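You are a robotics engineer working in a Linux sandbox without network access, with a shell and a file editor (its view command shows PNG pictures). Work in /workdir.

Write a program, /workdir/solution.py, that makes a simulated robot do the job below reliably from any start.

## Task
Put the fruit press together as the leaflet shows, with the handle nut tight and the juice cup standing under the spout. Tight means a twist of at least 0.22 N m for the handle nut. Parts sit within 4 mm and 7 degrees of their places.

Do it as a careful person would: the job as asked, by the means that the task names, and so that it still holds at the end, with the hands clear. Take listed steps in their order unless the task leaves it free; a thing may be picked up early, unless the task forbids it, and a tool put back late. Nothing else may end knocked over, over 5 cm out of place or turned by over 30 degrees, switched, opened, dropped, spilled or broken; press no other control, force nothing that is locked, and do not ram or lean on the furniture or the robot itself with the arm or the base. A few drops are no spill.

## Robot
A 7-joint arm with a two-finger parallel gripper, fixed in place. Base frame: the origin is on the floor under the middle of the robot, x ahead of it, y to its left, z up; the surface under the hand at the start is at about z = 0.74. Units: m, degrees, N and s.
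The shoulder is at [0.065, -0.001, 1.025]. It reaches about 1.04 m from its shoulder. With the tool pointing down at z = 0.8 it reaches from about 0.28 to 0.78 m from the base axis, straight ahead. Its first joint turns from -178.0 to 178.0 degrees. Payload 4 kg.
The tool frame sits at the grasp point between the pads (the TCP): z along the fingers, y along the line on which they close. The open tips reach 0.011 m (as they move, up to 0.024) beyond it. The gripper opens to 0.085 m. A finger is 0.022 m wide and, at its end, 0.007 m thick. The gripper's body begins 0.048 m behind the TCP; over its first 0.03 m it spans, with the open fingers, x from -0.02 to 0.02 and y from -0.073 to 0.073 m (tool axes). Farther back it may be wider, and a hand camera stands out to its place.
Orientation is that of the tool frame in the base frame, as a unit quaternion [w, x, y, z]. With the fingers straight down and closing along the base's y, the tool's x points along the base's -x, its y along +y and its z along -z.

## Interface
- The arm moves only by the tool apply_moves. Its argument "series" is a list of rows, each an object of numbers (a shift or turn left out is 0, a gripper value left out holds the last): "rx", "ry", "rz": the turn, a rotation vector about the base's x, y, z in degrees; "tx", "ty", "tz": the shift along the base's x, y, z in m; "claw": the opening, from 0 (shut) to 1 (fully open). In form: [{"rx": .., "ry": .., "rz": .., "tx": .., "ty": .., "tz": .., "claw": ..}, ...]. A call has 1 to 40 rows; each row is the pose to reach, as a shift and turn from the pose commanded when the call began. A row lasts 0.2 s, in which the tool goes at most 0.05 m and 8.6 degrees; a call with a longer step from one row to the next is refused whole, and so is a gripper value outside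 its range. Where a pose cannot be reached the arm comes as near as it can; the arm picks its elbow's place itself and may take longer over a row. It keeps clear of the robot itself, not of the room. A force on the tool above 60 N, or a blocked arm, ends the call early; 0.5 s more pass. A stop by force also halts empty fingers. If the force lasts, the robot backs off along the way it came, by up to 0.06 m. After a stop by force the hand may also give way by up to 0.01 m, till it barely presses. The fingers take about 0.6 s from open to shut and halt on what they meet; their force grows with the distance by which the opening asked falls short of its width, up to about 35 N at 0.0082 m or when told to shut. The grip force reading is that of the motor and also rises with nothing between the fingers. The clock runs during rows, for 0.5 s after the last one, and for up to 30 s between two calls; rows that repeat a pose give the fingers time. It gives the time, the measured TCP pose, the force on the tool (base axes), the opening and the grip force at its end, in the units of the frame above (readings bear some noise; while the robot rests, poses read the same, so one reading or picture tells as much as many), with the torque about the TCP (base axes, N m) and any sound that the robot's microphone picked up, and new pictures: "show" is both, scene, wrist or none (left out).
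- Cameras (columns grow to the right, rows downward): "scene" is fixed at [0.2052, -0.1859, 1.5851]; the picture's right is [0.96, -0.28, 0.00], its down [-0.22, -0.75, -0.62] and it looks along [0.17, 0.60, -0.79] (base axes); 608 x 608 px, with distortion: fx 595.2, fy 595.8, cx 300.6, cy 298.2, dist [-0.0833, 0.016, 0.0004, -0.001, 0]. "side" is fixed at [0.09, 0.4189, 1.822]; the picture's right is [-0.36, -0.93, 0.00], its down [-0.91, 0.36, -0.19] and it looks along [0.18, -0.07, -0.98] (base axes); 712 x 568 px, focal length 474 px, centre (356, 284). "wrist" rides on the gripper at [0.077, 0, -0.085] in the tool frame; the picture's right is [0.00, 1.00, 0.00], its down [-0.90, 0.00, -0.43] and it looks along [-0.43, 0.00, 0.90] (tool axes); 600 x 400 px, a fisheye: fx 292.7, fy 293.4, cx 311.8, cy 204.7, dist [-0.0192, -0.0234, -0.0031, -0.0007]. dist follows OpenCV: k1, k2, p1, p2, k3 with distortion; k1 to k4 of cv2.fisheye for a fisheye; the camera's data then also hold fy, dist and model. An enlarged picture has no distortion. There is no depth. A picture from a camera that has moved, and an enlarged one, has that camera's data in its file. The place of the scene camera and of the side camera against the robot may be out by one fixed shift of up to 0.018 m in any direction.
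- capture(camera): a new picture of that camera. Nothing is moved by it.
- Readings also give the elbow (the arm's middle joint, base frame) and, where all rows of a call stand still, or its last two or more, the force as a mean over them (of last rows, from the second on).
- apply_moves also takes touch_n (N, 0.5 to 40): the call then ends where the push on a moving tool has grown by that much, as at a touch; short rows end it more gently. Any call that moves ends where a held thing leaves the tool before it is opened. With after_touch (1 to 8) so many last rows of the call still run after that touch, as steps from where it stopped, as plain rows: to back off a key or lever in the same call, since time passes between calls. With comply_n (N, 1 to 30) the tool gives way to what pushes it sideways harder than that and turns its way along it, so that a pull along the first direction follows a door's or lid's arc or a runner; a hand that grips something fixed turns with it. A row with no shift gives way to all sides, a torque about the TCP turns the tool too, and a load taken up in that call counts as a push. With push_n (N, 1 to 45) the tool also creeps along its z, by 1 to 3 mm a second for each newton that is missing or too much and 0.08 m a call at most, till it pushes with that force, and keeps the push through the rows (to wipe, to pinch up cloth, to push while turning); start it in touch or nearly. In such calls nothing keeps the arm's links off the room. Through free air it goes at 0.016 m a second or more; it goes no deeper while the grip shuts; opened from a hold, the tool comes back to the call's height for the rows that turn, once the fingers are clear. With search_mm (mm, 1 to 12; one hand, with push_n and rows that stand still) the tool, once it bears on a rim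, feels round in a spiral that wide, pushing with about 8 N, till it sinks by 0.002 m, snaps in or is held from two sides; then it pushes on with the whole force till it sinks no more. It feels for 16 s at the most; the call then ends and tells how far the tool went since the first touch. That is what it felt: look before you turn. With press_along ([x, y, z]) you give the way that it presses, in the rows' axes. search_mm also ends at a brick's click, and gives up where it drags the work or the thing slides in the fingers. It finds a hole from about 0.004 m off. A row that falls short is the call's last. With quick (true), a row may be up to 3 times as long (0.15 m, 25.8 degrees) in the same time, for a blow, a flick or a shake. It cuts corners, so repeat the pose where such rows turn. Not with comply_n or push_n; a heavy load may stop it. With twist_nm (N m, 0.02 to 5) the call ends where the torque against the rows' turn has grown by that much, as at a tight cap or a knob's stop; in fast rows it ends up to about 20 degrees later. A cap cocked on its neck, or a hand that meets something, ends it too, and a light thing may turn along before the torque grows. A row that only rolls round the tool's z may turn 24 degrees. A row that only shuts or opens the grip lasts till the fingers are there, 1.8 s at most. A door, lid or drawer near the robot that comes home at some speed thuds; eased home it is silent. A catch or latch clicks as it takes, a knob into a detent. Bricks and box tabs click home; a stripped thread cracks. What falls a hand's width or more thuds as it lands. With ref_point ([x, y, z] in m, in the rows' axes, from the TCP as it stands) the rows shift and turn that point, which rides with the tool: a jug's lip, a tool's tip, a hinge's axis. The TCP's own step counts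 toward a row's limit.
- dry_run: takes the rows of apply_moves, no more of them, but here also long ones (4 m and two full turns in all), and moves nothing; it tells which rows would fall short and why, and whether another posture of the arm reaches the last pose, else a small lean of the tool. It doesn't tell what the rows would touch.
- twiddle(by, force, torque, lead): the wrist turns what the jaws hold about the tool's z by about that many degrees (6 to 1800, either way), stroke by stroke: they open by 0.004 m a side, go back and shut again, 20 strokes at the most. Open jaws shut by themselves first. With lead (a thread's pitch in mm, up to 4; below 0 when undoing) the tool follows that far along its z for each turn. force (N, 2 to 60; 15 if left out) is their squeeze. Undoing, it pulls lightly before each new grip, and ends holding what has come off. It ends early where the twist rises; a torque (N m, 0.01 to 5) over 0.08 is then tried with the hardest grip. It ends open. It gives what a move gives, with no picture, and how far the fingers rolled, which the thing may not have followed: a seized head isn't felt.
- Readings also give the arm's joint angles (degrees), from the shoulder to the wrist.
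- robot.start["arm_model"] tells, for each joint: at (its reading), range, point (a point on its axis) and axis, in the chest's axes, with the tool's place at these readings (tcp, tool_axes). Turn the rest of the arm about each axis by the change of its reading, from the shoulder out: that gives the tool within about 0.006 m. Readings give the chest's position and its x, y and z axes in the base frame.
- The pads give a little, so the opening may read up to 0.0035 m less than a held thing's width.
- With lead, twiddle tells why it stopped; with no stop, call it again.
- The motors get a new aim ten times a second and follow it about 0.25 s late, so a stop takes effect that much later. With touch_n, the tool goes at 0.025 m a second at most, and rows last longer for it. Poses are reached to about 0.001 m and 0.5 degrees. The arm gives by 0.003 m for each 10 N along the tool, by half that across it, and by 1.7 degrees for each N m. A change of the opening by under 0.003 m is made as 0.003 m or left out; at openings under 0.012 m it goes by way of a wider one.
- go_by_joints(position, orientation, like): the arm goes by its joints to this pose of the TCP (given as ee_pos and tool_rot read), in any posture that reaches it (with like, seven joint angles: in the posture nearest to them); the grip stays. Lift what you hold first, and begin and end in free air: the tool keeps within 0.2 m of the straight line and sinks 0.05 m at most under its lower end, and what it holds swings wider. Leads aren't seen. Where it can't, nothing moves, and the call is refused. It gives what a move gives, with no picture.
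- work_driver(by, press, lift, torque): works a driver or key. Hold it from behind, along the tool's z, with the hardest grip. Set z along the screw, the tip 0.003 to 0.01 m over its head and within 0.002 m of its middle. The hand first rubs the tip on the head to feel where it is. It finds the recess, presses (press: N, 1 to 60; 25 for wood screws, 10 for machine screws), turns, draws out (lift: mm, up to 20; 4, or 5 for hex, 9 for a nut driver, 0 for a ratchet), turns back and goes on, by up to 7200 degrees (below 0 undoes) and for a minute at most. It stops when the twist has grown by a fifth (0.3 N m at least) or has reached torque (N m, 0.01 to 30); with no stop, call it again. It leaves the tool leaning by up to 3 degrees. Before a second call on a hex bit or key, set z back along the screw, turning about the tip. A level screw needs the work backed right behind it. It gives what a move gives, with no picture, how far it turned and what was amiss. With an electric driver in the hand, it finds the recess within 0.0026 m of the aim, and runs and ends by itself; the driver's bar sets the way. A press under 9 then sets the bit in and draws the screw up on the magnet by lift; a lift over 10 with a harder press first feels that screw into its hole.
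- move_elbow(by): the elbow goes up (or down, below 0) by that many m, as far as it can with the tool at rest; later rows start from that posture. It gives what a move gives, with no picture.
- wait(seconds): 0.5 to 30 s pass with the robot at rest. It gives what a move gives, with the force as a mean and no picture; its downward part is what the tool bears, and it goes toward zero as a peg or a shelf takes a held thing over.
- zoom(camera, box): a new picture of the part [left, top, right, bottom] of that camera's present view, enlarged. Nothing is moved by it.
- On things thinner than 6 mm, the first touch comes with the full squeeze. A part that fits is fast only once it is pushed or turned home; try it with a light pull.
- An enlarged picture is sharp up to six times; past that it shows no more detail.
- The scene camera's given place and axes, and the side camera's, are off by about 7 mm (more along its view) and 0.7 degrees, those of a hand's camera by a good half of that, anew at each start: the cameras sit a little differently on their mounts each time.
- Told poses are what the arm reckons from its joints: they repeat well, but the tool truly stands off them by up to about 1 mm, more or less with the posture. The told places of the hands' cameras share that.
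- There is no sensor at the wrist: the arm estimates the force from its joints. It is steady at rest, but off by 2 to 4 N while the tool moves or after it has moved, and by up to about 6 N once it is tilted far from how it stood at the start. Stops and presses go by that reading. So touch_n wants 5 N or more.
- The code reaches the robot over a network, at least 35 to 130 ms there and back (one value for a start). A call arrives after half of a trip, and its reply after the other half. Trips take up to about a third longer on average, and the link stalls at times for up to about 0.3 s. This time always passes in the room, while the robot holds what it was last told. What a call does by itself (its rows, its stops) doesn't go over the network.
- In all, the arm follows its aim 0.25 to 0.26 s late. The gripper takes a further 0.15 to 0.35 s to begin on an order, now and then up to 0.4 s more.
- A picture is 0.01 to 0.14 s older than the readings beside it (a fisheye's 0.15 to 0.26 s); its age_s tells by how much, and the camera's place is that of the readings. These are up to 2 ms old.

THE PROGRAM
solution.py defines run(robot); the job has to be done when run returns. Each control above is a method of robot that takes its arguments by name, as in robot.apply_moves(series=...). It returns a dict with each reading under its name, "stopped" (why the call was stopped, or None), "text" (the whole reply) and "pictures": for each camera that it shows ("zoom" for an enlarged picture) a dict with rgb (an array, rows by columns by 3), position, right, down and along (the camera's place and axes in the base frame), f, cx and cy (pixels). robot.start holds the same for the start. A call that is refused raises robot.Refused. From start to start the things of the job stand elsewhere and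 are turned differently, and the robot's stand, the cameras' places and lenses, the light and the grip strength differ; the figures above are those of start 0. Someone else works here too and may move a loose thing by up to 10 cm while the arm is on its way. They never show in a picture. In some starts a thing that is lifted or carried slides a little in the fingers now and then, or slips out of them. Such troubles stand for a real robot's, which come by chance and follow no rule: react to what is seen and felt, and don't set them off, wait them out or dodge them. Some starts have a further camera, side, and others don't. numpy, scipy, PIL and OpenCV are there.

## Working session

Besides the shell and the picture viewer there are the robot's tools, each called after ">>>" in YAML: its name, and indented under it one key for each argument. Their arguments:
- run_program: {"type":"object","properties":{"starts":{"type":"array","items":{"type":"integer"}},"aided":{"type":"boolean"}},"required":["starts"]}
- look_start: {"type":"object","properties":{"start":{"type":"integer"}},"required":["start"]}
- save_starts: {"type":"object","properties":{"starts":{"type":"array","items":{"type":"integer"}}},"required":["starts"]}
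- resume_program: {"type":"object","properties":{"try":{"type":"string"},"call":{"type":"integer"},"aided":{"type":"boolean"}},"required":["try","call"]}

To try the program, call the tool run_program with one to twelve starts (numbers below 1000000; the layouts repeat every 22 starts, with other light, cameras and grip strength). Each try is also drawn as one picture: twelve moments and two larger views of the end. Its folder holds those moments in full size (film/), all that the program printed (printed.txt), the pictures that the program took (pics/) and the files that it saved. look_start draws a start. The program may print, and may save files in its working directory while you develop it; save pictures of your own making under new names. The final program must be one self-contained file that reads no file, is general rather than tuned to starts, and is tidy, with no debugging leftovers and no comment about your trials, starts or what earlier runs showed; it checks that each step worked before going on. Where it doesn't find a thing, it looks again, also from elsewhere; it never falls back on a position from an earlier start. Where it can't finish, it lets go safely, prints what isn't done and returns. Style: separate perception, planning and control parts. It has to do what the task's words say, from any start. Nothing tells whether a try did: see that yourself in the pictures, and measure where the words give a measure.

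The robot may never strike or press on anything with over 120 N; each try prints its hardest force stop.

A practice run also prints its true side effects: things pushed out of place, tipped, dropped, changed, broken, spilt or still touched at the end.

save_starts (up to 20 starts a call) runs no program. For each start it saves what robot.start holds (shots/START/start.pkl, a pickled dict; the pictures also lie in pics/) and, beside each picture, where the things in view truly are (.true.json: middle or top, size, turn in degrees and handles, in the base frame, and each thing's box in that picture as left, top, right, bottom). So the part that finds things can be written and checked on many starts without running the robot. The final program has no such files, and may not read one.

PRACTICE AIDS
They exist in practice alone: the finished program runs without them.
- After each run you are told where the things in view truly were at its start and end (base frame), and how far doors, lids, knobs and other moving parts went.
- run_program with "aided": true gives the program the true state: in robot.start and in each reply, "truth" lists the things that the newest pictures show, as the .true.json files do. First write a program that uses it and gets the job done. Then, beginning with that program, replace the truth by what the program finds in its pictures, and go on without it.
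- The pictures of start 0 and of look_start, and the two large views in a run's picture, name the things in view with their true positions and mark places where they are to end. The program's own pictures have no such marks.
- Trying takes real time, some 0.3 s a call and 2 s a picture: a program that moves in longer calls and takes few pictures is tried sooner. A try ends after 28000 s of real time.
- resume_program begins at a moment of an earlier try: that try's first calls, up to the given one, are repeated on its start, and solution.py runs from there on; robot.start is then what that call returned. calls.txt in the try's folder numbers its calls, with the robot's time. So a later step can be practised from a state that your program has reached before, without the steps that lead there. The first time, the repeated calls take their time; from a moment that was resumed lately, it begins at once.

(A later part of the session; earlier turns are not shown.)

```bash
cd /workdir; cat src/f_plan.py src/g_arm.py
```

```text
# ======================================================================================
# Planning: the leaflet's steps, and how to hold each part for them
# ======================================================================================

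@dataclass(eq=False)
class Step:
    shape: Shape
    seats: list             # where the part may end, in the anchor's frame
    entry: float            # how far above its seat it meets what guides it
    anchor: Shape = BASE    # the part of the press that the seats belong to; None for the table
    spin: bool = True       # whether it may end turned any way
    drop: float = 0.0       # how far it may slide down by itself where the hand can't follow
    slide: float = 0.0      # from how far in front of its seat it comes in sideways
    twist: float = 0.0      # how far it is turned clockwise into a thread before it is let go


def leaflet_steps():
    def on_spindle(shape, level, **options):
        return Step(shape, [shift(z=level)], SPINDLE_TOP - level, **options)

    first_slot = shift(x=SLOT_RADIUS, z=SLOT_FLOOR) @ turn("z", 90.0)
    slots = [turn("z", 360.0 / SLOT_COUNT * k) @ first_slot for k in range(SLOT_COUNT)]
    return [Step(RING, [shift(z=PAN_FLOOR)], PIN_TOP - PAN_FLOOR, spin=False),
            on_spindle(DISC, STACK[0], drop=45 * MM),
            *(Step(STAVE, [slot], RING.height - SLOT_FLOOR, RING, spin=False) for slot in slots),
            Step(HOOP, [shift(z=SLOT_FLOOR + STAVE.height - HOOP_SKIRT)], HOOP_SKIRT, RING),
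            on_spindle(PLATE, STACK[1], drop=25 * MM),
            *(on_spindle(SPACER, level, drop=15 * MM) for level in STACK[2:5]),
            on_spindle(WASHER, STACK[5], drop=8 * MM),
            on_spindle(NUT, SPINDLE_TOP - THREAD_LEAD_IN, twist=80.0),
            Step(CUP, [shift(*CUP_MARK)], 0.0, slide=22 * MM)]


@dataclass(eq=False)
class Hold:
    pose: np.ndarray        # the tool in the part's frame
    width: float
    depth: float            # how far the pads reach down over the part
    lean: float
    cost: float
    kind: tuple             # the same for holds that differ only by a turn of a round part


def pinches(shape, width, lows, azimuths=range(0, 360, 15), offset=0.0):
    """Holds on two upright faces of a part. The tips come down to the lows; all measures in mm.

    The tool leans about the line on which the fingers close, so that the pads lie flat. Each hold
    has the middle of the pads' overlap with the part on the line that they squeeze.
    """
    pad = np.stack(np.meshgrid(steps(-11, 11, 1), 0, steps(-37, 0, 1)), -1).reshape(-1, 3) * MM
    pad[:, 2] += tip_reach(width * MM)
    holds = []
    for lean, low in product((0, 10, 20, 27, 35, 45, -15, -25, -33), lows):
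        points = moved(pointing_down(0.0, lean), pad)
        lift = low * MM - points[:, 2].min()
        touching = points[points[:, 2] + lift <= shape.height]
        cost = (lean / 35) ** 2 + (lean < 0) * 1.0 + 120 / len(touching)
        for side in {offset, -offset}:
            pose = shift(-touching[:, 0].mean(), side * MM, lift) @ pointing_down(0.0, lean)
            holds += [Hold(turn("z", azimuth) @ pose, width * MM, shape.height - low * MM, lean, cost,
                           (lean, low, side, shape.period and azimuth)) for azimuth in azimuths]
    return holds


@lru_cache(maxsize=None)
def holds_for(shape):
    return pinches(shape, **{
        RING: dict(width=21.6, lows=[2], offset=52.9),
        HOOP: dict(width=16.3, lows=[3, 6], offset=54.55),
        DISC: dict(width=28, lows=[7.5, 11]),
        PLATE: dict(width=34, lows=[14.5, 18, 21]),
        STAVE: dict(width=10, lows=[48, 54, 60], azimuths=[0, 180]),
        SPACER: dict(width=47, lows=[2.5, 6, 9]),
        WASHER: dict(width=42, lows=[1.3]),
        NUT: dict(width=30.4, lows=[6], azimuths=[-30, -15, 0, 15, 30, 150, 165, 180, 195, 210]),
        CUP: dict(width=51.5, lows=[20, 28]),
    }[shape])


@dataclass
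class Plan:
    step: Step
    hold: Hold
    seat: np.ndarray        # in the anchor's frame, turned the way that the part will end
    drop: float
    cost: float


PICK_ROOM, RELEASE_ROOM = 14 * MM, 8 * MM       # by so much the jaws stand wider than the part
LOOK_BACK = 70 * MM                             # so far at least the hand stands back to look at a part


@lru_cache(maxsize=None)
def hand_arrays(gap_mm):
    boxes = hand_boxes(gap_mm)
    return (np.array([inverse(b.pose) for b in boxes]), np.array([b.half for b in boxes]),
            np.array([b.corners for b in boxes]))


def crowding(tool, gap, cloud, table):
    """0 if every box of the hand has room, more as they come near something, infinite if one hits it."""
    inverses, halves, corners = hand_arrays(round(gap / MM))
    room = moved(tool, corners)[..., 2].min(1) - table + 2 * MM
    points = moved(inverse(tool), cloud)
    points = points[((points > corners.min((0, 1)) - 0.01) & (points < corners.max((0, 1)) + 0.01)).all(1)]
    if len(points):
        outside = np.abs(points @ inverses[:, :3, :3].transpose(0, 2, 1) + inverses[:, None, :3, 3]) - halves[:, None]
        room = np.minimum(room, np.sqrt((outside.clip(min=0.0) ** 2).sum(2).min(1)))
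    wanted = np.where(np.arange(len(room)) < 2, 4 * MM, 8 * MM)
    return np.inf if room.min() <= 0.0 else float((np.maximum(1 - room / wanted, 0.0) ** 2).sum())


class Planner:
    def __init__(self, world, reach):
        self.world, self.reach = world, reach
        self.ceiling = world.table + SPINDLE_TOP + 30 * MM      # above this nothing stands near the press
        self.area = None

    def mark_area(self):
        """Between the robot and the parts there is surely no wall."""
        points = [self.reach.shoulder, self.world.base.centre] + [item.centre for item in self.world.loose]
        self.area = cv2.convexHull(np.array(points)[:, :2].astype(np.float32))

    def awkwardness(self, tool, retreat=0.16):
        """How hard the pose and the way back from it are for the arm, and how far the wrist strays."""
        outside = -cv2.pointPolygonTest(self.area, tuple(map(float, self.reach.wrist(tool)[:2])), True)
        drawn_back = self.reach.within(tool @ shift(z=-retreat))
        return self.reach.strain(tool) + 0.3 * self.reach.strain(drawn_back) + max(outside / 0.06, 0.0) ** 2

    def anchor_pose(self, step):
        return self.world.anchor(step.anchor).pose if step.anchor else np.eye(4)

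    def lowest(self, tool, load):
        """The height of the lowest point of the hand and of its load, given as points in the tool frame."""
        return moved(tool, np.vstack([*hand_arrays(20)[2], *hand_arrays(85)[2], *load]))[:, 2].min()

    def aloft(self, tool, load=()):
        """The pose lifted to where it passes over everything."""
        return self.reach.within(raised(tool, max(self.ceiling - self.lowest(tool, load), 0.0)))

    def standoff(self, tool, load=()):
        """The pose drawn back along the fingers to that height, where the camera has the place in view."""
        back = max((self.ceiling - self.lowest(tool, load)) / -tool[2, 2], LOOK_BACK)
        return self.reach.within(tool @ shift(x=-20 * MM if len(load) else 0.0, z=-back))

    def placing(self, step, hold, cloud=None, limit=np.inf):
        """The best way to put down a part that is held so, or None if there is none under the cost limit."""
        anchor, best = self.anchor_pose(step), None
        yaws = np.arange(0.0, 360.0, 18.0) - heading(hold.pose) if step.spin else (0.0, 180.0)
        options = []
        for seat in (seat @ turn("z", yaw) for seat in step.seats for yaw in yaws):
            tool = anchor @ seat @ hold.pose
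            cost = self.awkwardness(tool) + self.reach.strain(raised(tool, step.entry + 0.015))
            if step.twist:
                cost += sum(self.awkwardness(anchor @ seat @ turn("z", -share * step.twist) @ hold.pose, LOOK_BACK) / 2
                            for share in (0.5, 1.0))
            options.append((cost, seat))
        for base_cost, seat in sorted(options, key=lambda option: option[0]):
            tool = anchor @ seat @ hold.pose
            for drop in np.arange(0.0, step.drop + 1e-6, 4 * MM):
                cost = base_cost + drop / (8 * MM)
                if cost >= limit:
                    break
                points = self.world.cloud(tool[:3, 3]) if cloud is None else cloud
                for gap in (hold.width, hold.width + RELEASE_ROOM):
                    cost += crowding(raised(tool, drop), gap, points, self.world.table) / 2 if cost < limit else 0.0
                if cost < limit:
                    best, limit = Plan(step, hold, seat, drop, cost), cost
        return best

    def transfer(self, item, step, present):
        """The best way to take the part from where it lies to the step's seat, or None."""
        world, options = self.world, []
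        for hold in holds_for(item.shape):
            tool = item.pose @ hold.pose
            if angle_between(tool[:3, 2], -UP) < 52.0:
                again = sum(np.linalg.norm(rotation_between(tool, miss)) < 35.0 for miss in item.missed)
                swing = np.linalg.norm(rotation_between(present, tool)) / 360.0
                options.append((hold.cost + self.awkwardness(tool) + 3.0 * again + swing, hold))
        around, itself = world.cloud(item.centre, without=item), moved(item.pose, item.shape.cloud)
        at_seat = world.cloud((self.anchor_pose(step) @ step.seats[0])[:3, 3], without=item) if step.anchor else None
        best, limit, placings = None, np.inf, {}
        for cost, hold in sorted(options, key=lambda option: option[0]):
            if cost >= limit:
                break
            if hold.kind not in placings:
                placings[hold.kind] = self.placing(step, hold, at_seat, limit - cost)
            placing = placings[hold.kind]
            if placing is None or cost + placing.cost >= limit:
                continue
            tool = item.pose @ hold.pose
            cost += placing.cost + crowding(tool, hold.width + PICK_ROOM, np.vstack([around, itself]), world.table)
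            if cost < limit and np.isfinite(crowding(tool, hold.width, around, world.table)):
                seat = placing.seat @ turn("z", heading(placing.hold.pose) - heading(hold.pose))
                best, limit = Plan(step, hold, seat, placing.drop, cost), cost
        return best

    def stroke(self, nut):
        """The best way to turn the nut farther down the spindle in one go, or None."""
        cloud, options = self.world.cloud(nut.centre), []
        for hold in holds_for(NUT):
            costs = []
            while len(costs) < 28 and sum(costs[-1:]) < np.inf:
                costs.append(self.awkwardness(nut.pose @ turn("z", -10.0 * len(costs)) @ hold.pose, LOOK_BACK))
            options += [(max(costs[:count + 1]) + abs(hold.lean) / 25 - count / 8, 10.0 * count, hold)
                        for count in range(1, len(costs))]
        for cost, twist, hold in sorted(options, key=lambda option: option[0]):
            if cost + crowding(nut.pose @ hold.pose, hold.width + PICK_ROOM, cloud, self.world.table) < np.inf:
                return Plan(Step(NUT, [], 0.0, twist=twist), hold, nut.pose, 0.0, cost)
        return None

    def parking(self, shape):
        """A step that sets a part down where another one has lain, to take it anew from there."""
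        spots = [item for item in self.world.vacated if tilt(item.pose) < 2.0 and item.shape is not STAVE]
        seats = [levelled(item.pose, item.pose[2, 3]) for item in spots
                 if np.linalg.norm(self.world.cloud(item.centre) - item.centre, axis=1).min(initial=1.0) > 0.065
                 and self.reach.strain(shift(*item.centre) @ pointing_down(self.reach.azimuth(item.centre), 0)) < 0.1]
        return Step(shape, seats, 10 * MM, anchor=None)


# ======================================================================================
# Control: the arm, the gripper and the cameras
# ======================================================================================

class Arm:
    """The robot's controls in terms of tool poses."""

    def __init__(self, robot):
        self.robot, self.reach = robot, Reach(robot.start)
        self.take(robot.start)
        self.lens = robot.start["pictures"].get("wrist") or robot.capture(camera="wrist")["pictures"]["wrist"]
        self.seat = inverse(self.tool) @ camera_pose(self.lens)     # the camera on the hand, as told
        self.mount = np.eye(4)                                      # what it is off by

    def take(self, reading):
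        w, x, y, z = reading["tool_rot"]
        self.tool = frame(Rotation.from_quat([x, y, z, w]).as_matrix(), reading["ee_pos"])
        self.gap, self.joints = reading["finger_gap"], np.array(reading["joint angles"])
        self.reading = reading
        return reading["stopped"] if "stopped" in reading else None

    def follow(self, poses, gap=None, **options):
        """Take the tool through the poses, one row each if they lie close. Returns why it stopped early, if it did."""
        origin = self.tool
        poses = [pose for a, b in zip([origin, *poses], poses) for pose in straight(a, b, 46 * MM, 8.2)]
        while poses:
            rows = []
            while poses and len(rows) < 40 and np.linalg.norm(rotation_between(origin, poses[0])) < 160.0:
                pose = poses.pop(0)
                values = np.r_[pose[:3, 3] - origin[:3, 3], rotation_between(origin, pose)]
                rows.append(dict(zip(("tx", "ty", "tz", "rx", "ry", "rz"), map(float, values))))
            if gap is not None:
                rows[0]["claw"] = float(np.clip(gap / OPEN_GAP, 0.0, 1.0))
            stopped = self.take(self.robot.apply_moves(series=rows, **options))
            if stopped:
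                return stopped
            origin = pose
        return None

    def set_gap(self, gap):
        return self.follow([self.tool] * 2, gap)

    def unfold(self, tool):
        """Go to the pose by the joints, into the posture with the elbow up. False if that is refused."""
        x, y, z, w = map(float, Rotation.from_matrix(tool[:3, :3]).as_quat())
        try:
            self.take(self.robot.go_by_joints(position=tool[:3, 3].tolist(), orientation=[w, x, y, z],
                                              like=self.reach.posture(tool).tolist()))
        except self.robot.Refused:
            return False
        self.take(self.robot.wait(seconds=0.5))
        return True

    def wrist_pixels(self, points):
        """Where the points lie in the wrist camera's fisheye picture."""
        local = moved(inverse(self.tool @ self.seat @ self.mount), points)
        angle = np.arctan2(np.linalg.norm(local[:, :2], axis=1), local[:, 2]).clip(max=1.2)
        angle = angle * np.polyval([*self.lens["dist"][::-1], 1.0], angle ** 2)
        return unit(local[:, :2]) * angle[:, None] * self.lens["f"] + [self.lens["cx"], self.lens["cy"]]

    def look(self, points, border=8 * MM):
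        """An enlarged wrist picture of the points and their surroundings."""
        points = np.atleast_2d(points)
        size = np.array(self.lens["rgb"].shape[1::-1])
        pixels = self.wrist_pixels(points).clip(0, size)
        border = border / np.linalg.norm(points.mean(0) - moved(self.tool, self.seat[:3, 3])) * self.lens["f"]
        half = int(np.clip(np.ptp(pixels, axis=0).max() / 2 + border, 50, 170))
        middle = ((pixels.min(0) + pixels.max(0)) / 2).clip(half, size - half).astype(int)
        box = [*(middle - half).tolist(), *(middle + half).tolist()]
        picture = self.robot.zoom(camera="wrist", box=box)["pictures"]["zoom"]
        self.tool = camera_pose(picture) @ inverse(self.seat)       # finer than the rounded reading
        return View(picture, self.mount, self.tool, self.gap)

    def fixed_views(self):
        """Undistorted pictures from the cameras that stand in the room."""
        for name, picture in self.robot.start["pictures"].items():
            if name != "wrist":
                box = [0, 0, *picture["rgb"].shape[1::-1]]
                yield View(self.robot.zoom(camera=name, box=box)["pictures"]["zoom"])
```

```bash
cd /workdir; cat src/h_task.py src/z_debug.py
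```

```text
# ======================================================================================
# Control: the job
# ======================================================================================

class Setback(Exception):
    """This attempt at a step has failed; another may work."""


class Missing(Setback):
    """A part isn't where it was last seen."""


class Unfinished(Exception):
    """The job can't be finished."""


# Places to look at, as (metres farther out, degrees to the left) from the press, seen from the robot.
NEAR_TILES = [(-0.05, -24), (-0.03, -46), (0.18, -30), (0.22, -3), (0.22, 20), (0.15, 38), (-0.02, 27)]
MORE_TILES = [(0.05, 50), (0.33, 30), (0.1, 12), (-0.14, 5), (0.08, -15), (0.32, -18), (0.1, -44), (-0.14, -40)]

TOUCH, PUSH = 8.0, 16.0     # N
TIGHTENING = 0.8            # N m; the 0.22 asked for, and a margin for the noise of the arm's reading
HOVER = 9 * MM              # so far above its guide a part waits for the last look
ATTEMPTS, STROKES = 10, 60


class Assembler:
    def __init__(self, robot):
        self.arm = Arm(robot)
        self.reach = self.arm.reach
        self.world = self.planner = None
        self.held = None        # the plan for the part in the hand
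        self.to_do = leaflet_steps()

    # ---- moving

    def move(self, poses, gap=None, rest=False):
        """Go through free air."""
        stopped = self.arm.follow(poses + poses[-1:] * 3 * rest, gap)
        self.check_grip()
        if stopped:
            raise Setback(f"the arm {stopped}")

    def check_grip(self):
        if self.held and self.arm.gap < self.held.hold.width - 6 * MM:
            name, self.held = self.held.step.shape.name, None
            raise Setback(f"the {name} slipped out of the hand")

    @property
    def load(self):
        return [moved(inverse(self.held.hold.pose), self.held.step.shape.hull)] if self.held else []

    def rise(self):
        """Go straight up, gently at first, till the hand and its load pass over everything."""
        top = self.planner.aloft(self.arm.tool, self.load)
        if top[2, 3] > self.arm.tool[2, 3] + 3 * MM:
            clear = self.reach.within(raised(self.arm.tool, min(top[2, 3] - self.arm.tool[2, 3], 24 * MM)))
            self.move(straight(self.arm.tool, clear, 6 * MM) + straight(clear, top, 30 * MM))

    def travel(self, goal, gap=None):
        """Go over everything to a pose that is high enough itself, and come to rest there."""
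        self.rise()
        if not self.held and abs(self.arm.joints[2]) > 45.0:
            self.arm.unfold(self.arm.tool)
        self.move(self.reach.arc(self.arm.tool, goal), gap, rest=True)

    def feel(self, *legs, force=TOUCH):
        """Go along (pose, stride) legs, ending at the first touch. Returns whether there was one."""
        poses = [self.arm.tool]
        for goal, stride in legs:
            poses += straight(poses[-1], goal, stride)
        touched = self.arm.follow(poses[1:], touch_n=force)
        self.check_grip()
        return bool(touched)

    # ---- looking

    def view_from(self, eye, point, yaw=0.0):
        return self.reach.within(viewpoint(eye, point, self.reach.azimuth(eye) + yaw, self.arm.seat))

    def go_to_view(self, goal):
        """Change between view poses before anything is known about the table."""
        if abs(self.arm.joints[2]) < 30.0 and abs(self.arm.joints[6]) < 140.0 or not self.arm.unfold(goal):
            self.move(self.reach.arc(self.arm.tool, goal), OPEN_GAP, rest=True)

    def pan_guesses(self):
        """Places where the press may stand: from the room's cameras, then from a sweep with the hand's."""
        yield from (red_pan(view, TABLE_GUESS) for view in self.arm.fixed_views())
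        ahead = self.reach.azimuth(self.arm.tool[:3, 3])
        for aside in (0.0, 35.0, 70.0, -35.0):
            point = self.reach.point(ahead + aside, 0.55, TABLE_GUESS)
            self.go_to_view(self.view_from(self.reach.point(ahead + aside, 0.45, TABLE_GUESS + 0.48), point))
            yield red_pan(self.arm.look(point, 0.25), TABLE_GUESS)

    def calibrate_at(self, pan):
        """View the press from four sides. That gives both its pose and the wrist camera's true seat."""
        views, fits = [], []
        for yaw, side, slant in ((0, 180, 15), (100, -90, 20), (0, 0, 10), (-100, 90, 20)):
            way = np.cos(np.radians(slant)) * UP + np.sin(np.radians(slant)) * compass(self.reach.azimuth(pan) + side)
            goal = self.view_from(pan + 0.36 * way, pan, yaw)
            if views:
                self.move(self.reach.arc(self.arm.tool, goal), rest=True)
            else:
                self.go_to_view(goal)
            views.append(self.arm.look(pan, 0.15 if fits else 0.18))
            fits.append(spot_base(views[-1], TABLE_GUESS))
            if fits[-1].support < CONVINCING:
                return None, fits[-1]
            pan = fits[-1].pose[:3, 3] + PAN_FLOOR * UP
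        return calibrate(views, [fit.pose for fit in fits])

    def find_press(self):
        for pan in self.pan_guesses():
            for _ in range(2 if pan is not None else 0):
                mount, fit = self.calibrate_at(pan)
                if mount is None:
                    break
                if fit.support > CONVINCING:
                    self.arm.mount, self.world = mount, World(fit.pose)
                    self.planner = Planner(self.world, self.reach)
                    return
        raise Unfinished("the press base wasn't found")

    def look_at_tile(self, outward, leftward):
        centre, table = self.world.base.centre, self.world.table
        azimuth, radius = self.reach.azimuth(centre), self.reach.radius(centre)
        point = self.reach.point(azimuth + leftward, radius + outward, table)
        toward_middle = self.reach.point(azimuth, radius - 0.08, table) - point
        eye = point + toward_middle * max(0.15, 1 - 0.3 / np.linalg.norm(toward_middle)) + 0.46 * UP
        self.travel(self.view_from(eye, point), None if self.held else OPEN_GAP)
        return self.arm.look(point, 0.19)

    def take_in(self, view, shapes):
        blockers = [solid for item in [self.world.base] + self.world.mounted for solid in item.solids]
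        self.world.merge(detect(view, shapes, self.world.table + 0.75 * MAT_THICKNESS, blockers))

    def survey(self):
        """Look over the table for the parts, the rack and the leaflet."""
        world, views = self.world, []
        for tile in NEAR_TILES:
            views.append(self.look_at_tile(*tile))
            self.take_in(views[-1], KIT)
        azimuth, radius = self.reach.azimuth(world.base.centre), self.reach.radius(world.base.centre)
        leaflet = find_leaflet(views, shift(*self.reach.point(azimuth, radius + 0.2, world.table)) @ turn("z", azimuth))
        world.fixtures = [RACK.at(item.pose) for item in world.loose if item.shape is STAVE] + [leaflet] * bool(leaflet)
        self.planner.mark_area()

    def search(self, shape):
        """Look all over the table until a part of this kind shows."""
        for tile in NEAR_TILES + MORE_TILES:
            self.take_in(self.look_at_tile(*tile), self.world.lacking())
            if any(item.shape is shape for item in self.world.loose):
                return
        raise Unfinished(f"no {shape.name} was found")

    def refit(self, item, views, scatter):
        """Bring a loose part's pose up to date. False if the last view doesn't show it there."""
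        blockers = self.world.blockers(item.centre, without=item)
        fit = locate(item.shape, item.pose, views, scatter, blockers)
        if fit.support < CONVINCING:
            return False
        item.pose, item.quality = fit.pose, 1.0
        if tilt(fit.pose) < 2.0 or item in self.world.mounted:
            item.pose = shift(*item.centre) @ turn("z", bearing(fit.pose[:3, 0])) @ shift(z=-item.shape.height / 2)
        return True

    def held_solids(self):
        if not self.held:
            return []
        return [solid.at(self.arm.tool @ inverse(self.held.hold.pose)) for solid in self.held.step.shape.solids]

    def refit_press(self, shape, views):
        """Bring the press's pose up to date by one of its parts. False if that isn't where it was."""
        self.world.level_press()
        anchor = self.world.anchor(shape)
        blockers = self.world.blockers(anchor.centre, without=anchor) + self.held_solids()
        fit = locate(shape, anchor.pose, views, spread(1.5, 0.5, 0.1, 0.7), blockers, tries=2)
        if fit.seen < 40:       # the hand and its load hide it, so the last look still stands
            return len(views) > 1
        if fit.support > 0.8 * CONVINCING:
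            self.world.move_press(anchor, fit.pose)
        return fit.support > 0.8 * CONVINCING

    def find_moved_press(self):
        """Look for the press round where it stood. Returns the view that shows it."""
        world = self.world
        for outward, leftward in ((0.0, 0.0), (0.05, 15.0), (0.05, -15.0)):
            view = self.look_at_tile(outward, leftward)
            mounted = [solid.at(inverse(world.base.pose)) for item in world.mounted for solid in item.solids]
            fit = spot_base(view, world.table, mounted)
            if fit.support > CONVINCING:
                world.move_press(world.base, levelled(fit.pose, world.table))
                return view
        raise Unfinished("the press is lost from sight")

    def refit_held(self):
        """Measure how the part sits in the fingers. False if the picture doesn't show it there."""
        shape, hold = self.held.step.shape, self.held.hold
        view = self.arm.look(moved(self.arm.tool, self.load[0]), 6 * MM)
        for scatter in (spread(1.2, 1.2, 2.5, 1.5), spread(4, 5, 9, 4)):
            fit = locate(shape, view.tool @ inverse(hold.pose), [view], scatter)
            if fit.support > CONVINCING:
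                self.held.hold = replace(hold, pose=rigid(inverse(fit.pose) @ view.tool))
                return True
        return False

    # ---- picking up

    def choose(self, step):
        """A loose part for the step, with a plan for it."""
        if not any(item.shape is step.shape for item in self.world.loose):
            self.search(step.shape)
        items = [item for item in self.world.loose if item.shape is step.shape]
        items.sort(key=lambda item: (len(item.missed), np.linalg.norm(item.centre - self.world.base.centre)))
        for goal in (step, self.planner.parking(step.shape)):
            for item in items:
                plan = self.planner.transfer(item, goal, self.arm.tool)
                if plan:
                    return item, plan
        raise Unfinished(f"the hand can't get at the {step.shape.name}")

    def approach(self, item, plan, replan):
        """Bring the open hand to just above a part, looking at it twice on the way. Returns the final plan."""
        arm, planner, name = self.arm, self.planner, item.shape.name
        self.travel(planner.standoff(item.pose @ plan.hold.pose), plan.hold.width + PICK_ROOM)
        views = [arm.look(item.hull, 20 * MM)]
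        if not self.refit(item, views, spread(3, 2.5, 0.7 if item.shape is STAVE else 5, 4)):
            raise Missing(f"the {name} isn't where it was seen")
        plan = replan()
        if plan is None:
            raise Setback(f"the {name} can't be taken as planned")
        grip = item.pose @ plan.hold.pose
        if np.linalg.norm(rotation_between(arm.tool, grip)) > 10.0:
            self.travel(planner.standoff(grip), plan.hold.width + PICK_ROOM)
        hover = grip @ shift(z=-(plan.hold.depth + 12 * MM) / -grip[2, 2])
        self.move(straight(arm.tool, hover, 25 * MM), plan.hold.width + PICK_ROOM, rest=True)
        views.append(arm.look(item.hull))
        if not self.refit(item, views, spread(1.5, 1.5, 0.7 if item.shape is STAVE else 2, 2)):
            self.move(straight(arm.tool, planner.standoff(grip)), rest=True)
            raise Missing(f"the {name} isn't where it was seen")
        return plan

    def grip(self, item, hold):
        """Go down over the part and close on it. Returns the hold as it has turned out."""
        arm, grip = self.arm, item.pose @ hold.pose
        above = grip @ shift(z=-(hold.depth + 4 * MM) / -grip[2, 2])
        if self.feel((above, 5 * MM), (grip @ shift(z=-4 * MM), 4 * MM), (grip, 2 * MM)):
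            if distance(arm.tool, grip) > 0.4 * hold.depth:
                raise Setback(f"the fingers met something on the way down to the {item.shape.name}")
            self.move([arm.tool @ shift(z=-1.5 * MM)])
        arm.set_gap(0.0)
        if not -5 * MM < arm.gap - hold.width < 3 * MM:
            arm.set_gap(hold.width + PICK_ROOM)
            raise Setback(f"the fingers didn't close on the {item.shape.name}")
        pose = inverse(item.pose) @ arm.tool
        return replace(hold, pose=pose @ shift(y=(inverse(pose) @ hold.pose)[1, 3]))    # the jaws centre the part

    def pick(self, step):
        item, plan = self.choose(step)
        try:
            plan = self.approach(item, plan, lambda: self.planner.transfer(item, plan.step, self.arm.tool))
        except Missing:
            self.world.lose(item)
            self.take_in(self.arm.look(item.centre, 0.14), [item.shape])
            raise
        item.missed.append(item.pose @ plan.hold.pose)
        self.held = replace(plan, hold=self.grip(item, plan.hold))
        self.world.loose.remove(item)
        self.world.vacated.append(item)

    # ---- putting down

    def seat_pose(self):
        return self.planner.anchor_pose(self.held.step) @ self.held.seat

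    def tool_over_seat(self, height=0.0):
        """The tool pose that has the held part this high above its seat."""
        return raised(self.seat_pose(), height) @ self.held.hold.pose

    def height_over_seat(self):
        return self.arm.tool[2, 3] - self.tool_over_seat()[2, 3]

    def outside(self, tool):
        """The pose moved out in front of the press by as much as the step's part slides in."""
        return shift(*(-self.held.step.slide * self.planner.anchor_pose(self.held.step)[:3, 1])) @ tool

    def look_at_seat(self, earlier=()):
        """Measure the held part, then the press. Returns the view of that, or None if it isn't where it was."""
        step = self.held.step
        if not self.refit_held():
            raise Setback(f"it isn't clear how the {step.shape.name} sits in the hand")
        view = self.arm.look(moved(self.world.anchor(step.anchor).pose, step.anchor.edges[0][::5, :3]), 4 * MM)
        return view if self.refit_press(step.anchor, [*earlier, view]) else None

    def line_up(self):
        """Bring the held part to just above where it goes in."""
        step = self.held.step
        for _ in range(4):
            self.travel(self.planner.standoff(self.tool_over_seat(), self.load))
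            planned = self.tool_over_seat()
            view = self.look_at_seat()
            if view is None:
                self.find_moved_press()
            now = self.tool_over_seat()
< truncated lines 307-317 >
....name} couldn't be lined up")

    def lower(self):
        """Take the part down into its seat. False if it is held up on the way."""
        step, drop = self.held.step, self.held.drop
        end = drop if drop else -2 * MM
        legs = [(step.entry + 4 * MM, 3 * MM), (step.entry - 5 * MM, 1.5 * MM), (end + 5 * MM, 5 * MM)]
        legs = [leg for leg in legs if leg[0] > end + 4 * MM] + [(end, 1.5 * MM)]
        self.move([self.tool_over_seat(step.entry + HOVER)])
        self.feel(*((self.tool_over_seat(height), stride) for height, stride in legs), force=PUSH)
        return self.height_over_seat() < drop + 3.5 * MM

    def slide_in(self):
        """Touch down in front of the seat and skim sideways into it. False if something is in the way."""
        self.feel((self.outside(self.tool_over_seat(4 * MM)), 3 * MM),
                  (self.outside(self.tool_over_seat(-3 * MM)), 1.5 * MM))
        skim = self.height_over_seat() + 1.5 * MM
        if skim > 5 * MM or self.feel((self.outside(self.tool_over_seat(skim)), 2 * MM),
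                                      (self.tool_over_seat(skim), 3 * MM)):
            return False
        self.feel((self.tool_over_seat(skim - 2.5 * MM), 1.5 * MM))
        return True

    def let_go(self):
        plan, self.held = self.held, None
        self.arm.set_gap(plan.hold.width + RELEASE_ROOM)

    def set_aside(self):
        """Stand the held part on a free spot of the table, or else back where it was taken from."""
        if self.held.step.anchor:
            parking = self.planner.parking(self.held.step.shape)
            self.held = (self.planner.placing(parking, self.held.hold)
                         or replace(self.held, step=parking, seat=self.world.vacated[-1].pose))
        self.travel(self.planner.standoff(self.tool_over_seat(), self.load))
        self.refit_held()
        self.move(straight(self.arm.tool, self.reach.within(self.tool_over_seat(0.08)), 20 * MM))
        self.feel((self.tool_over_seat(10 * MM), 5 * MM), (self.tool_over_seat(-8 * MM), 1.5 * MM))
        self.world.loose.append(Item(self.held.step.shape, self.arm.tool @ inverse(self.held.hold.pose)))
        self.let_go()

    def place(self):
        """Put the held part in its seat, and see that it sits there."""
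        step = self.held.step
        for _ in range(3):
            self.line_up()
            if self.slide_in() if step.slide else self.lower():
                break
            print(f"The {step.shape.name} was held up {self.height_over_seat() / MM:.0f} mm above its seat.")
        else:
            raise Setback(f"the {step.shape.name} doesn't go in")
        item = Item(step.shape, self.seat_pose())
        if step.twist:
            self.wind(item, step.twist)
        self.let_go()
        fit = self.inspect(item)
        found = Item(item.shape, fit.pose)
        offset = (found.centre - item.centre) * [1, 1, 0.6]
        if fit.support < 0.5 or np.linalg.norm(offset) > 3 * MM or tilt(fit.pose) > 6.0:
            self.world.loose += [found] * (fit.support > CONVINCING)
            raise Setback(f"the {item.shape.name} doesn't sit in its place")
        self.world.mounted.append(item)

    def inspect(self, item):
        """Draw the hand back and measure a part that it has just let go of."""
        self.travel(self.planner.standoff(self.arm.tool))
        view = self.arm.look(item.hull, 25 * MM)
        if item.shape is NUT:
            item.pose = best_yaw(NUT, item.pose, view)[0]
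        return locate(item.shape, item.pose, [view], spread(1, 1, 1.5, 1.5), self.world.blockers(item.centre, item))

    # ---- screwing the nut down

    def travel_left(self, nut):
        return nut.pose[2, 3] - self.world.table - STACK[-1]

    def wind(self, nut, angle):
        """Turn the gripped nut clockwise, leaning on it lightly. Returns whether the twist stopped it."""
        start, hold = nut.pose, inverse(nut.pose) @ self.arm.tool
        turns = steps(0.0, angle, 8.0 if self.travel_left(nut) > 3 * MM else 2.5)[1:]
        poses = [raised(start @ turn("z", -by), -THREAD_PITCH * by / 360) for by in turns]
        stopped = self.arm.follow([raised(pose, -1.2 * MM) @ hold for pose in poses], twist_nm=TIGHTENING)
        nut.pose = min(poses, key=lambda pose: np.linalg.norm(rotation_between(pose @ hold, self.arm.tool)))
        return bool(stopped)

    def stroke(self, nut):
        """Turn the nut on by one grip. Returns whether it stood still against the full twist."""
        plan = self.planner.stroke(nut)
        if plan is None:
            raise Unfinished("the hand can't get at the handle nut")
        plan = self.approach(nut, plan, lambda: self.planner.stroke(nut))
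        self.grip(nut, plan.hold)
        before = nut.pose
        resisted = self.wind(nut, plan.step.twist)
        self.arm.set_gap(plan.hold.width + PICK_ROOM)
        if resisted or self.travel_left(nut) < 1.5 * MM:
            self.inspect(nut)
        return resisted and abs(wrapped(bearing(nut.pose[:3, 0]) - bearing(before[:3, 0]), NUT.period)) < 10.0

    def tighten(self):
        nut = self.world.anchor(NUT)
        for _ in range(STROKES):
            try:
                if self.stroke(nut):
                    if self.travel_left(nut) > 3 * MM:
                        raise Unfinished("the handle nut jams before it is down")
                    return
            except Setback as setback:
                print(f"Trying again: {setback}.")
                nut.pose = best_yaw(NUT, nut.pose, self.find_moved_press())[0]
        raise Unfinished("the handle nut doesn't get tight")

    # ---- the job

    def carry_out(self, step):
        for _ in range(ATTEMPTS):
            try:
                if self.held:
                    self.set_aside()
                self.pick(step)
                if self.held.step is step:
                    return self.place()
            except Setback as setback:
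                print(f"Trying again: {setback}.")
        raise Unfinished(f"the {step.shape.name} couldn't be put in its place")

    def assemble(self):
        self.find_press()
        self.survey()
        while self.to_do:
            self.carry_out(self.to_do[0])
            if self.to_do[0].shape is NUT:
                self.tighten()
            self.to_do.pop(0)

    def withdraw(self):
        """Put down whatever is in the hand, and take the hand clear."""
        with suppress(Setback, self.arm.robot.Refused):
            if self.held:
                self.set_aside()
        with suppress(Setback, self.arm.robot.Refused):
            if self.held:
                self.feel((raised(self.arm.tool, self.world.table - self.planner.lowest(self.arm.tool, self.load)), 4 * MM))
                self.let_go()
            if self.planner:
                self.move(straight(self.arm.tool, self.planner.standoff(self.arm.tool), 10 * MM))
                self.rise()


def run(robot):
    assembler = Assembler(robot)
    try:
        assembler.assemble()
        print("The press is assembled, the handle nut is tight and the cup stands under the spout.")
    except (Unfinished, Setback, robot.Refused) as reason:
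        print(f"Stopped: {reason}.")
        print("Not done:", ", ".join(step.shape.name for step in assembler.to_do))
    assembler.withdraw()


# ---------------- development only ----------------
import pickle as _pickle, os as _os, sys as _sys, traceback as _tb
RESUME = None
_log = open('log.txt', 'w') if __name__ != 'S' else None
_state = dict(a=None, n=0, views={})
def _p(*a):
    A = _state['a']; t = A.arm.reading['time_s'] if A else 0
    print(f"[{t:.0f}|c{_state.get('calls',0)}]", *a, file=_log, flush=True)
def _d(T): return f"[{T[0,3]*1000:.1f} {T[1,3]*1000:.1f} {T[2,3]*1000:.1f}] y{bearing(T[:3,0]):.1f} t{tilt(T):.1f}"
def _draw(view, shape, pose, blockers, label):
    rec = _state['views'].get(id(view))
    if rec is None or rec[0] is not view:
        _state['n'] += 1
        im = (np.clip(cv2.cvtColor(view.lab, cv2.COLOR_Lab2BGR), 0, 1) * 255).astype('u1')
        rec = (view, im, f"v{_state['n']:03d}", []); _state['views'] = {id(view): rec}
    im = rec[1]
    m = match(shape, pose, view, blockers, 2.0); r = misfit(view, m, pose)
    allowed = max(1.0, 0.3 * MM / view.pixel_size(moved(pose, shape.pivot)))
    for u, w, e in zip(view.project(moved(pose, m[0])), m[3], r):
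        cv2.circle(im, (int(u[0] * 8), int(u[1] * 8)), 11, (0, 255, 255) if w > .4 and abs(e) < allowed else (255, 0, 255), -1, cv2.LINE_AA, 3)
    rec[3].append(label); cv2.putText(im, label, (5, 20 * len(rec[3])), 0, .6, (255, 255, 255), 2)
    _os.makedirs('fits', exist_ok=True); cv2.imwrite(f'fits/{rec[2]}.jpg', im)
    return rec[2]
_locate = locate
def locate(shape, guess, views, scatter, blockers=(), tries=3):
    fit = _locate(shape, guess, views, scatter, blockers, tries)
    who = _sys._getframe(1).f_code.co_name
    if who not in ('detect', '<listcomp>', 'spot_base', 'locate'):
        last = assess(shape, fit.pose, views[-1:], blockers)
        name = _draw(views[-1], shape, fit.pose, blockers, f"{who} {shape.name} {last.support:.2f}")
        d = (moved(fit.pose, shape.pivot) - moved(guess, shape.pivot)) * 1000; r = rotation_between(guess, fit.pose)
        if who == 'refit_held': d = views[-1].tool[:3, :3].T @ d; r = views[-1].tool[:3, :3].T @ r
        _p(f"  {name} {who} {shape.name.split()[-1]} {_d(fit.pose)} s{fit.support:.2f}/{last.support:.2f} n{last.seen:.0f} d{np.round(d,1).tolist()} r{np.round(r,1).tolist()}")
        _os.makedirs('cases', exist_ok=True)
        _pickle.dump(dict(shape=shape.name, guess=guess, scatter=scatter, fit=fit.pose, views=[(getattr(v,'pic',None), v.mount, v.tool, v.gap) for v in views],
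                          blockers=[(type(b).__name__, {k:v for k,v in b.__dict__.items() if k!='corners'}) for b in blockers]), open(f'cases/{name}_{who}_{shape.name.split()[-1]}.pkl', 'wb'))
    return fit
_vinit = View.__init__
def _vi(self, picture, *a, **k):
    _vinit(self, picture, *a, **k); self.pic = {k: v for k, v in picture.items() if k != 'rgb'}; self.pic['jpg'] = cv2.imencode('.jpg', np.asarray(picture['rgb']), [1, 93])[1]
View.__init__ = _vi
class _Robot:
    def __init__(self, robot): self._r = robot
    def __getattr__(self, name):
        f = getattr(self._r, name)
        if name in ('start', 'Refused'): return f
        def call(**kw):
            r = f(**kw); _state['calls'] = _state.get('calls', 0) + 1
            if r.get('stopped') or 'out of reach' in r['text'] or 'sound' in r['text'] or 'heard' in r['text'] or name in ('twiddle', 'go_by_joints'):
                extra = [l for l in r['text'].split('\n') if not l.startswith(('time_s', 'ee_pos', 'tool_rot', 'elbow', 'joints allow', 'chest', 'moment', 'gripper_force'))]
                _p('  !', name, {k: v for k, v in kw.items() if k not in ('series', 'position', 'orientation', 'like')}, ' | '.join(extra)[:420])
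            return r
        return call
def _wrap(name, before=None, after=None):
    f = getattr(Assembler, name)
    def g(self, *a, **k):
        if before: before(self, *a, **k)
        try: r = f(self, *a, **k)
        except (Setback, Unfinished) as e:
            if not getattr(e, 'told', 0): e.told = 1; _p('  X', name, e)
            raise
        if after: after(self, r, *a, **k)
        return r
    setattr(Assembler, name, g)
def _plan(p): return f"L{p.hold.lean} k{p.hold.kind} d{p.drop*1000:.0f} c{p.cost:.1f}{'' if p.step.anchor else ' PARK'}"
def _save(self, step):
    k = len(self.world.mounted); _p(f"STEP {k} {step.shape.name}")
    W = self.world; it = lambda L: [(i.shape.name, i.pose, i.quality) for i in L]
    _pickle.dump(dict(call=_state.get('calls', 0), mount=self.arm.mount, seat=self.arm.seat, lens=self.arm.lens, reach=self.reach.__dict__, table=W.table, base=W.base.pose, mounted=it(W.mounted), loose=it(W.loose), vacated=it(W.vacated),
                      fixtures=[(b.pose, b.half) for b in W.fixtures], area=self.planner.area), open(f'state{k}.pkl', 'wb'))
_wrap('carry_out', before=_save)
_wrap('find_press', after=lambda s, r: _p('mount', np.round(s.arm.mount[:3, 3] * 1000, 1), 'base', _d(s.world.base.pose)))
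_wrap('survey', after=lambda s, r: _p('survey', ' '.join(f'{i.shape.name.split()[-1]}{i.quality*100:.0f}' for i in s.world.loose), 'lacking', [x.name for x in s.world.lacking()], len(s.world.fixtures)))
_wrap('approach', after=lambda s, r, *a: _p('  plan', _plan(r), 'tw', r.step.twist, 'q', s.arm.joints.round().astype(int).tolist()))
_wrap('wind', after=lambda s, r, nut, a: _p(f"  wound {a} {r} left {s.travel_left(nut)*1000:.1f} yaw {bearing(nut.pose[:3,0]):.0f} F{s.arm.reading['contact_force']} M{s.arm.reading['moment']} q{s.arm.joints.round().astype(int).tolist()} gap {s.arm.gap*1000:.1f}"))
_wrap('grip', after=lambda s, r, *a: _p(f"  gripped gap {s.arm.gap*1000:.1f} force {s.arm.reading['gripper_force']} F{s.arm.reading['contact_force']}"))
_wrap('lower', before=lambda s: _p('  place', _plan(s.held), 'q', s.arm.joints.round().astype(int).tolist()), after=lambda s, r: _p(f"  lowered {r} h {s.height_over_seat()*1000:.1f} F{s.arm.reading['contact_force']}"))
for _n in ('place', 'line_up', 'search', 'find_moved_press', 'move', 'set_aside', 'pick', 'tighten', 'withdraw'): _wrap(_n, before=(lambda s, *a, _n=_n, **k: _p('  >', _n)) if _n in ('search', 'find_moved_press', 'set_aside', 'tighten') else None)
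def _err(s):
    if not s.held: return ''
    E = inverse(s.seat_pose()) @ s.arm.tool @ inverse(s.held.hold.pose)
    return f"e{np.round(E[:3,3]*1000,1).tolist()} r{np.round(Rotation.from_matrix(E[:3,:3]).as_rotvec(degrees=True),1).tolist()}"
_wrap('feel', before=lambda s, *a, **k: s.held and _p('    pre ', _err(s)), after=lambda s, r, *a, **k: s.held and _p('    post', _err(s), r))
_wrap('look_at_seat', after=lambda s, r, *a: _p('    seen', _err(s)) if a else None)
_init = Assembler.__init__
def _ai(self, robot):
    if RESUME:
        S = _pickle.load(open(RESUME, 'rb')); names = {k.name: k for k in KIT}
        self.arm = Arm.__new__(Arm); A = self.arm; A.robot = robot; A.reach = Reach.__new__(Reach); A.reach.__dict__.update(S['reach'])
        A.take(robot.wait(seconds=0.5)); A.lens, A.seat, A.mount = S['lens'], S['seat'], S['mount']; self.reach = A.reach; self.held = None
        W = self.world = World(S['base']); W.table = S['table']
        for key in ('mounted', 'loose', 'vacated'): setattr(W, key, [Item(names[n], p, q) for n, p, q in S[key]])
        W.fixtures = [Box(*b) for b in S['fixtures']]; self.planner = Planner(W, self.reach); self.planner.area = S['area']
        self.find_press = self.survey = lambda: None
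        _state['calls'] = S['call'] + 1
        self.to_do = leaflet_steps()[len(W.mounted):]
    else: _init(self, robot)
    _state['a'] = self
Assembler.__init__ = _ai
_run = run
def run(robot):
    try: _run(_Robot(robot))
    except Exception: _p(_tb.format_exc()); raise
    _p('END', len(_state['a'].world.mounted))
```

```bash
cd /workdir; sed -n 296,322p src/h_task.py; ls runs | tail -30; tail -60 runs/019_start29/log.txt | cut -c1-260
```

```text
    def line_up(self):
        """Bring the held part to just above where it goes in."""
        step = self.held.step
        for _ in range(4):
            self.travel(self.planner.standoff(self.tool_over_seat(), self.load))
            planned = self.tool_over_seat()
            view = self.look_at_seat()
            if view is None:
                self.find_moved_press()
            now = self.tool_over_seat()
            if distance(planned, now) > 3 * MM or np.linalg.norm(rotation_between(planned, now)) > 3.0:
                self.held = self.planner.placing(step, self.held.hold) or self.held
            if view is None or np.linalg.norm(rotation_between(self.arm.tool, self.tool_over_seat())) > 20.0:
                continue
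            hover = self.outside(self.tool_over_seat(step.entry + HOVER))
            above = raised(hover, max(self.arm.tool[2, 3] - hover[2, 3] - 15 * MM, 0.0))
            self.move(straight(self.arm.tool, self.reach.within(above), 20 * MM)
                      + straight(self.reach.within(above), hover, 20 * MM), rest=True)
            if self.look_at_seat([view]):
                return
        raise Setback(f"the {step.shape.name} couldn't be lined up")

    def lower(self):
        """Take the part down into its seat. False if it is held up on the way."""
        step, drop = self.held.step, self.held.drop
        end = drop if drop else -2 * MM
008_start3
009_start0
009_start3
009_start7
010_start0
010_start3
010_start7
011_start0
011_start10
011_start3
011_start7
012_start0
013_start0
014_start0
015_start0
016_start0
017_start0
018_start0
019_start23
019_start24
019_start25
019_start27
019_start28
019_start29
019_start31
019_start33
019_start34
019_start35
019_start36
019_start39
[493|c251]     seen e[0.7, 0.8, 23.4] r[0.0, -0.1, -0.4]
[493|c251]   place L27 k(27, 54, 0.0, 180) d0 c0.4 q [90, 48, 32, 71, 6, 48, -66]
[494|c252]     pre  e[-0.3, -1.4, 21.5] r[0.1, -0.1, 0.1]
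[494|c253]   ! apply_moves {'touch_n': 16.0} contact_force: [-1.7, 0.9, 3.1] | finger_gap: 0.0099 | joint angles: [89.9, 48.9, 32.0, 72.1, 5.9, 45.5, -66.2] | stopped in row 14: the force on the tool changed by as much as was asked; the commanded pose now lies
[498|c253]     post e[0.5, -0.3, 11.1] r[0.1, 0.2, 0.0] True
[498|c253]   lowered False h 11.1 F[-1.7, 0.9, 3.1]
[498|c253]   X place the stave doesn't go in
[498|c253]   > set_aside
[504|c256]   v087 refit_held stave [171.0 425.6 955.8] y-89.8 t0.3 s0.80/0.80 n99 d[0.0, -0.0, -0.0] r[0.2, 0.0, -0.2]
[507|c257]     pre  e[-0.5, -0.2, 79.9] r[0.0, 0.0, 0.2]
[507|c258]   ! apply_moves {'touch_n': 8.0} contact_force: [0.0, 1.4, 0.9] | finger_gap: 0.0099 | joint angles: [62.8, 39.5, -16.5, 109.5, -36.0, 1.6, 52.9] | stopped in row 27: the force on the tool changed by as much as was asked; the commanded pose now lies
[513|c258]     post e[-0.1, 0.4, 0.1] r[0.0, 0.0, 0.2] True
[519|c262]   v088 refit stave [159.1 590.6 749.6] y-90.3 t0.2 s0.89/0.89 n120 d[-1.5, 7.0, 1.5] r[-0.0, 0.2, -0.6]
[522|c264]   v089 refit stave [162.1 590.8 749.0] y-90.4 t2.3 s0.92/0.92 n110 d[-0.1, 0.4, -0.6] r[-0.2, -2.3, -0.1]
[522|c264]   plan L27 k(27, 54, 0.0, 180) d0 c1.3 tw 0.0 q [79, 34, 2, 105, -26, 17, 36]
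[526|c266]   gripped gap 9.9 force 33.8 F[0.0, 0.8, 2.0]
[534|c269]   v090 refit_held stave [289.2 592.8 955.9] y-172.0 t6.7 s0.80/0.80 n58 d[0.1, -1.6, 1.6] r[3.0, -5.6, 2.6]
[534|c270]   v091 refit_press ring [399.1 549.0 812.6] y-45.4 t0.0 s0.83/0.83 n228 d[0.1, -0.3, 0.5] r[0.0, 0.0, -0.1]
[538|c272]   v092 refit_held stave [391.5 601.5 839.8] y-172.0 t1.9 s0.76/0.76 n55 d[-0.1, 0.0, -0.3] r[1.9, -0.1, 1.2]
[538|c273]   v093 refit_press ring [399.7 550.3 812.7] y-44.7 t0.1 s0.59/0.59 n71 d[0.7, 1.3, 0.7] r[-0.1, -0.0, 0.7]
[538|c273]     seen e[-0.1, 0.1, 24.2] r[-2.0, 0.1, -1.3]
[538|c273]   place L27 k(27, 54, 0.0, 180) d0 c0.3 q [91, 53, 36, 62, 3, 58, -62]
[539|c274]     pre  e[0.2, -2.8, 20.2] r[-0.3, -0.3, 0.2]
[539|c275]   ! apply_moves {'touch_n': 16.0} contact_force: [-1.6, 2.6, 3.6] | finger_gap: 0.0099 | joint angles: [90.5, 54.0, 35.2, 62.0, 3.8, 57.8, -60.7] | stopped in row 13: the force on the tool changed by as much as was asked; the commanded pose now lies
[542|c275]     post e[0.2, 0.3, 11.8] r[-0.0, -0.1, 0.2] True
[542|c275]   lowered False h 11.9 F[-1.6, 2.6, 3.6]
[547|c278]   v094 refit_held stave [274.7 606.7 956.5] y-171.0 t7.8 s0.62/0.62 n60 d[0.3, 0.2, -0.4] r[6.8, 0.2, 4.5]
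[547|c279]   v095 refit_press ring [400.1 549.6 812.7] y-44.8 t0.0 s0.80/0.80 n234 d[0.3, -0.5, 0.7] r[-0.0, 0.0, -0.0]
[551|c281]   v096 refit_held stave [391.6 603.5 838.2] y-170.4 t1.6 s0.75/0.75 n62 d[0.0, -0.0, -0.0] r[1.0, 0.7, 0.6]
[551|c282]   v097 refit_press ring [399.8 550.5 812.7] y-44.7 t0.1 s0.71/0.71 n85 d[-0.2, 0.9, 0.7] r[0.0, 0.1, 0.0]
[551|c282]     seen e[-0.5, -1.6, 22.6] r[-1.4, 0.9, 0.4]
[551|c282]   place L27 k(27, 54, 0.0, 180) d0 c0.7 q [89, 59, 35, 50, 6, 71, -58]
[552|c283]     pre  e[-0.6, -0.7, 22.5] r[0.1, -0.0, 0.1]
[556|c284]     post e[-0.2, 0.1, 0.4] r[0.3, -0.0, 0.0] False
[556|c284]   lowered True h 0.4 F[-2.2, 0.6, 6.8]
[562|c288]   v098 inspect stave [391.3 597.8 815.8] y-173.0 t2.4 s0.31/0.31 n103 d[0.1, -1.0, 0.0] r[-2.4, 0.1, -2.3]
[562|c288] Traceback (most recent call last):
  File "solution.py", line 1841, in run
    try: _run(_Robot(robot))
         ~~~~^^^^^^^^^^^^^^^
  File "solution.py", line 1732, in run
    assembler.assemble()
    ~~~~~~~~~~~~~~~~~~^^
  File "solution.py", line 1710, in assemble
    self.carry_out(self.to_do[0])
    ~~~~~~~~~~~~~~^^^^^^^^^^^^^^^
  File "solution.py", line 1797, in g
    try: r = f(self, *a, **k)
             ~^^^^^^^^^^^^^^^
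  File "solution.py", line 1701, in carry_out
    return self.place()
           ~~~~~~~~~~^^
  File "solution.py", line 1797, in g
    try: r = f(self, *a, **k)
             ~^^^^^^^^^^^^^^^
  File "solution.py", line 1639, in place
    self.world.loose += [found] * (fit.support > CONVINCING)
                        ~~~~~~~~^~~~~~~~~~~~~~~~~~~~~~~~~~~~
TypeError: can't multiply sequence by non-int of type 'numpy.bool'
```

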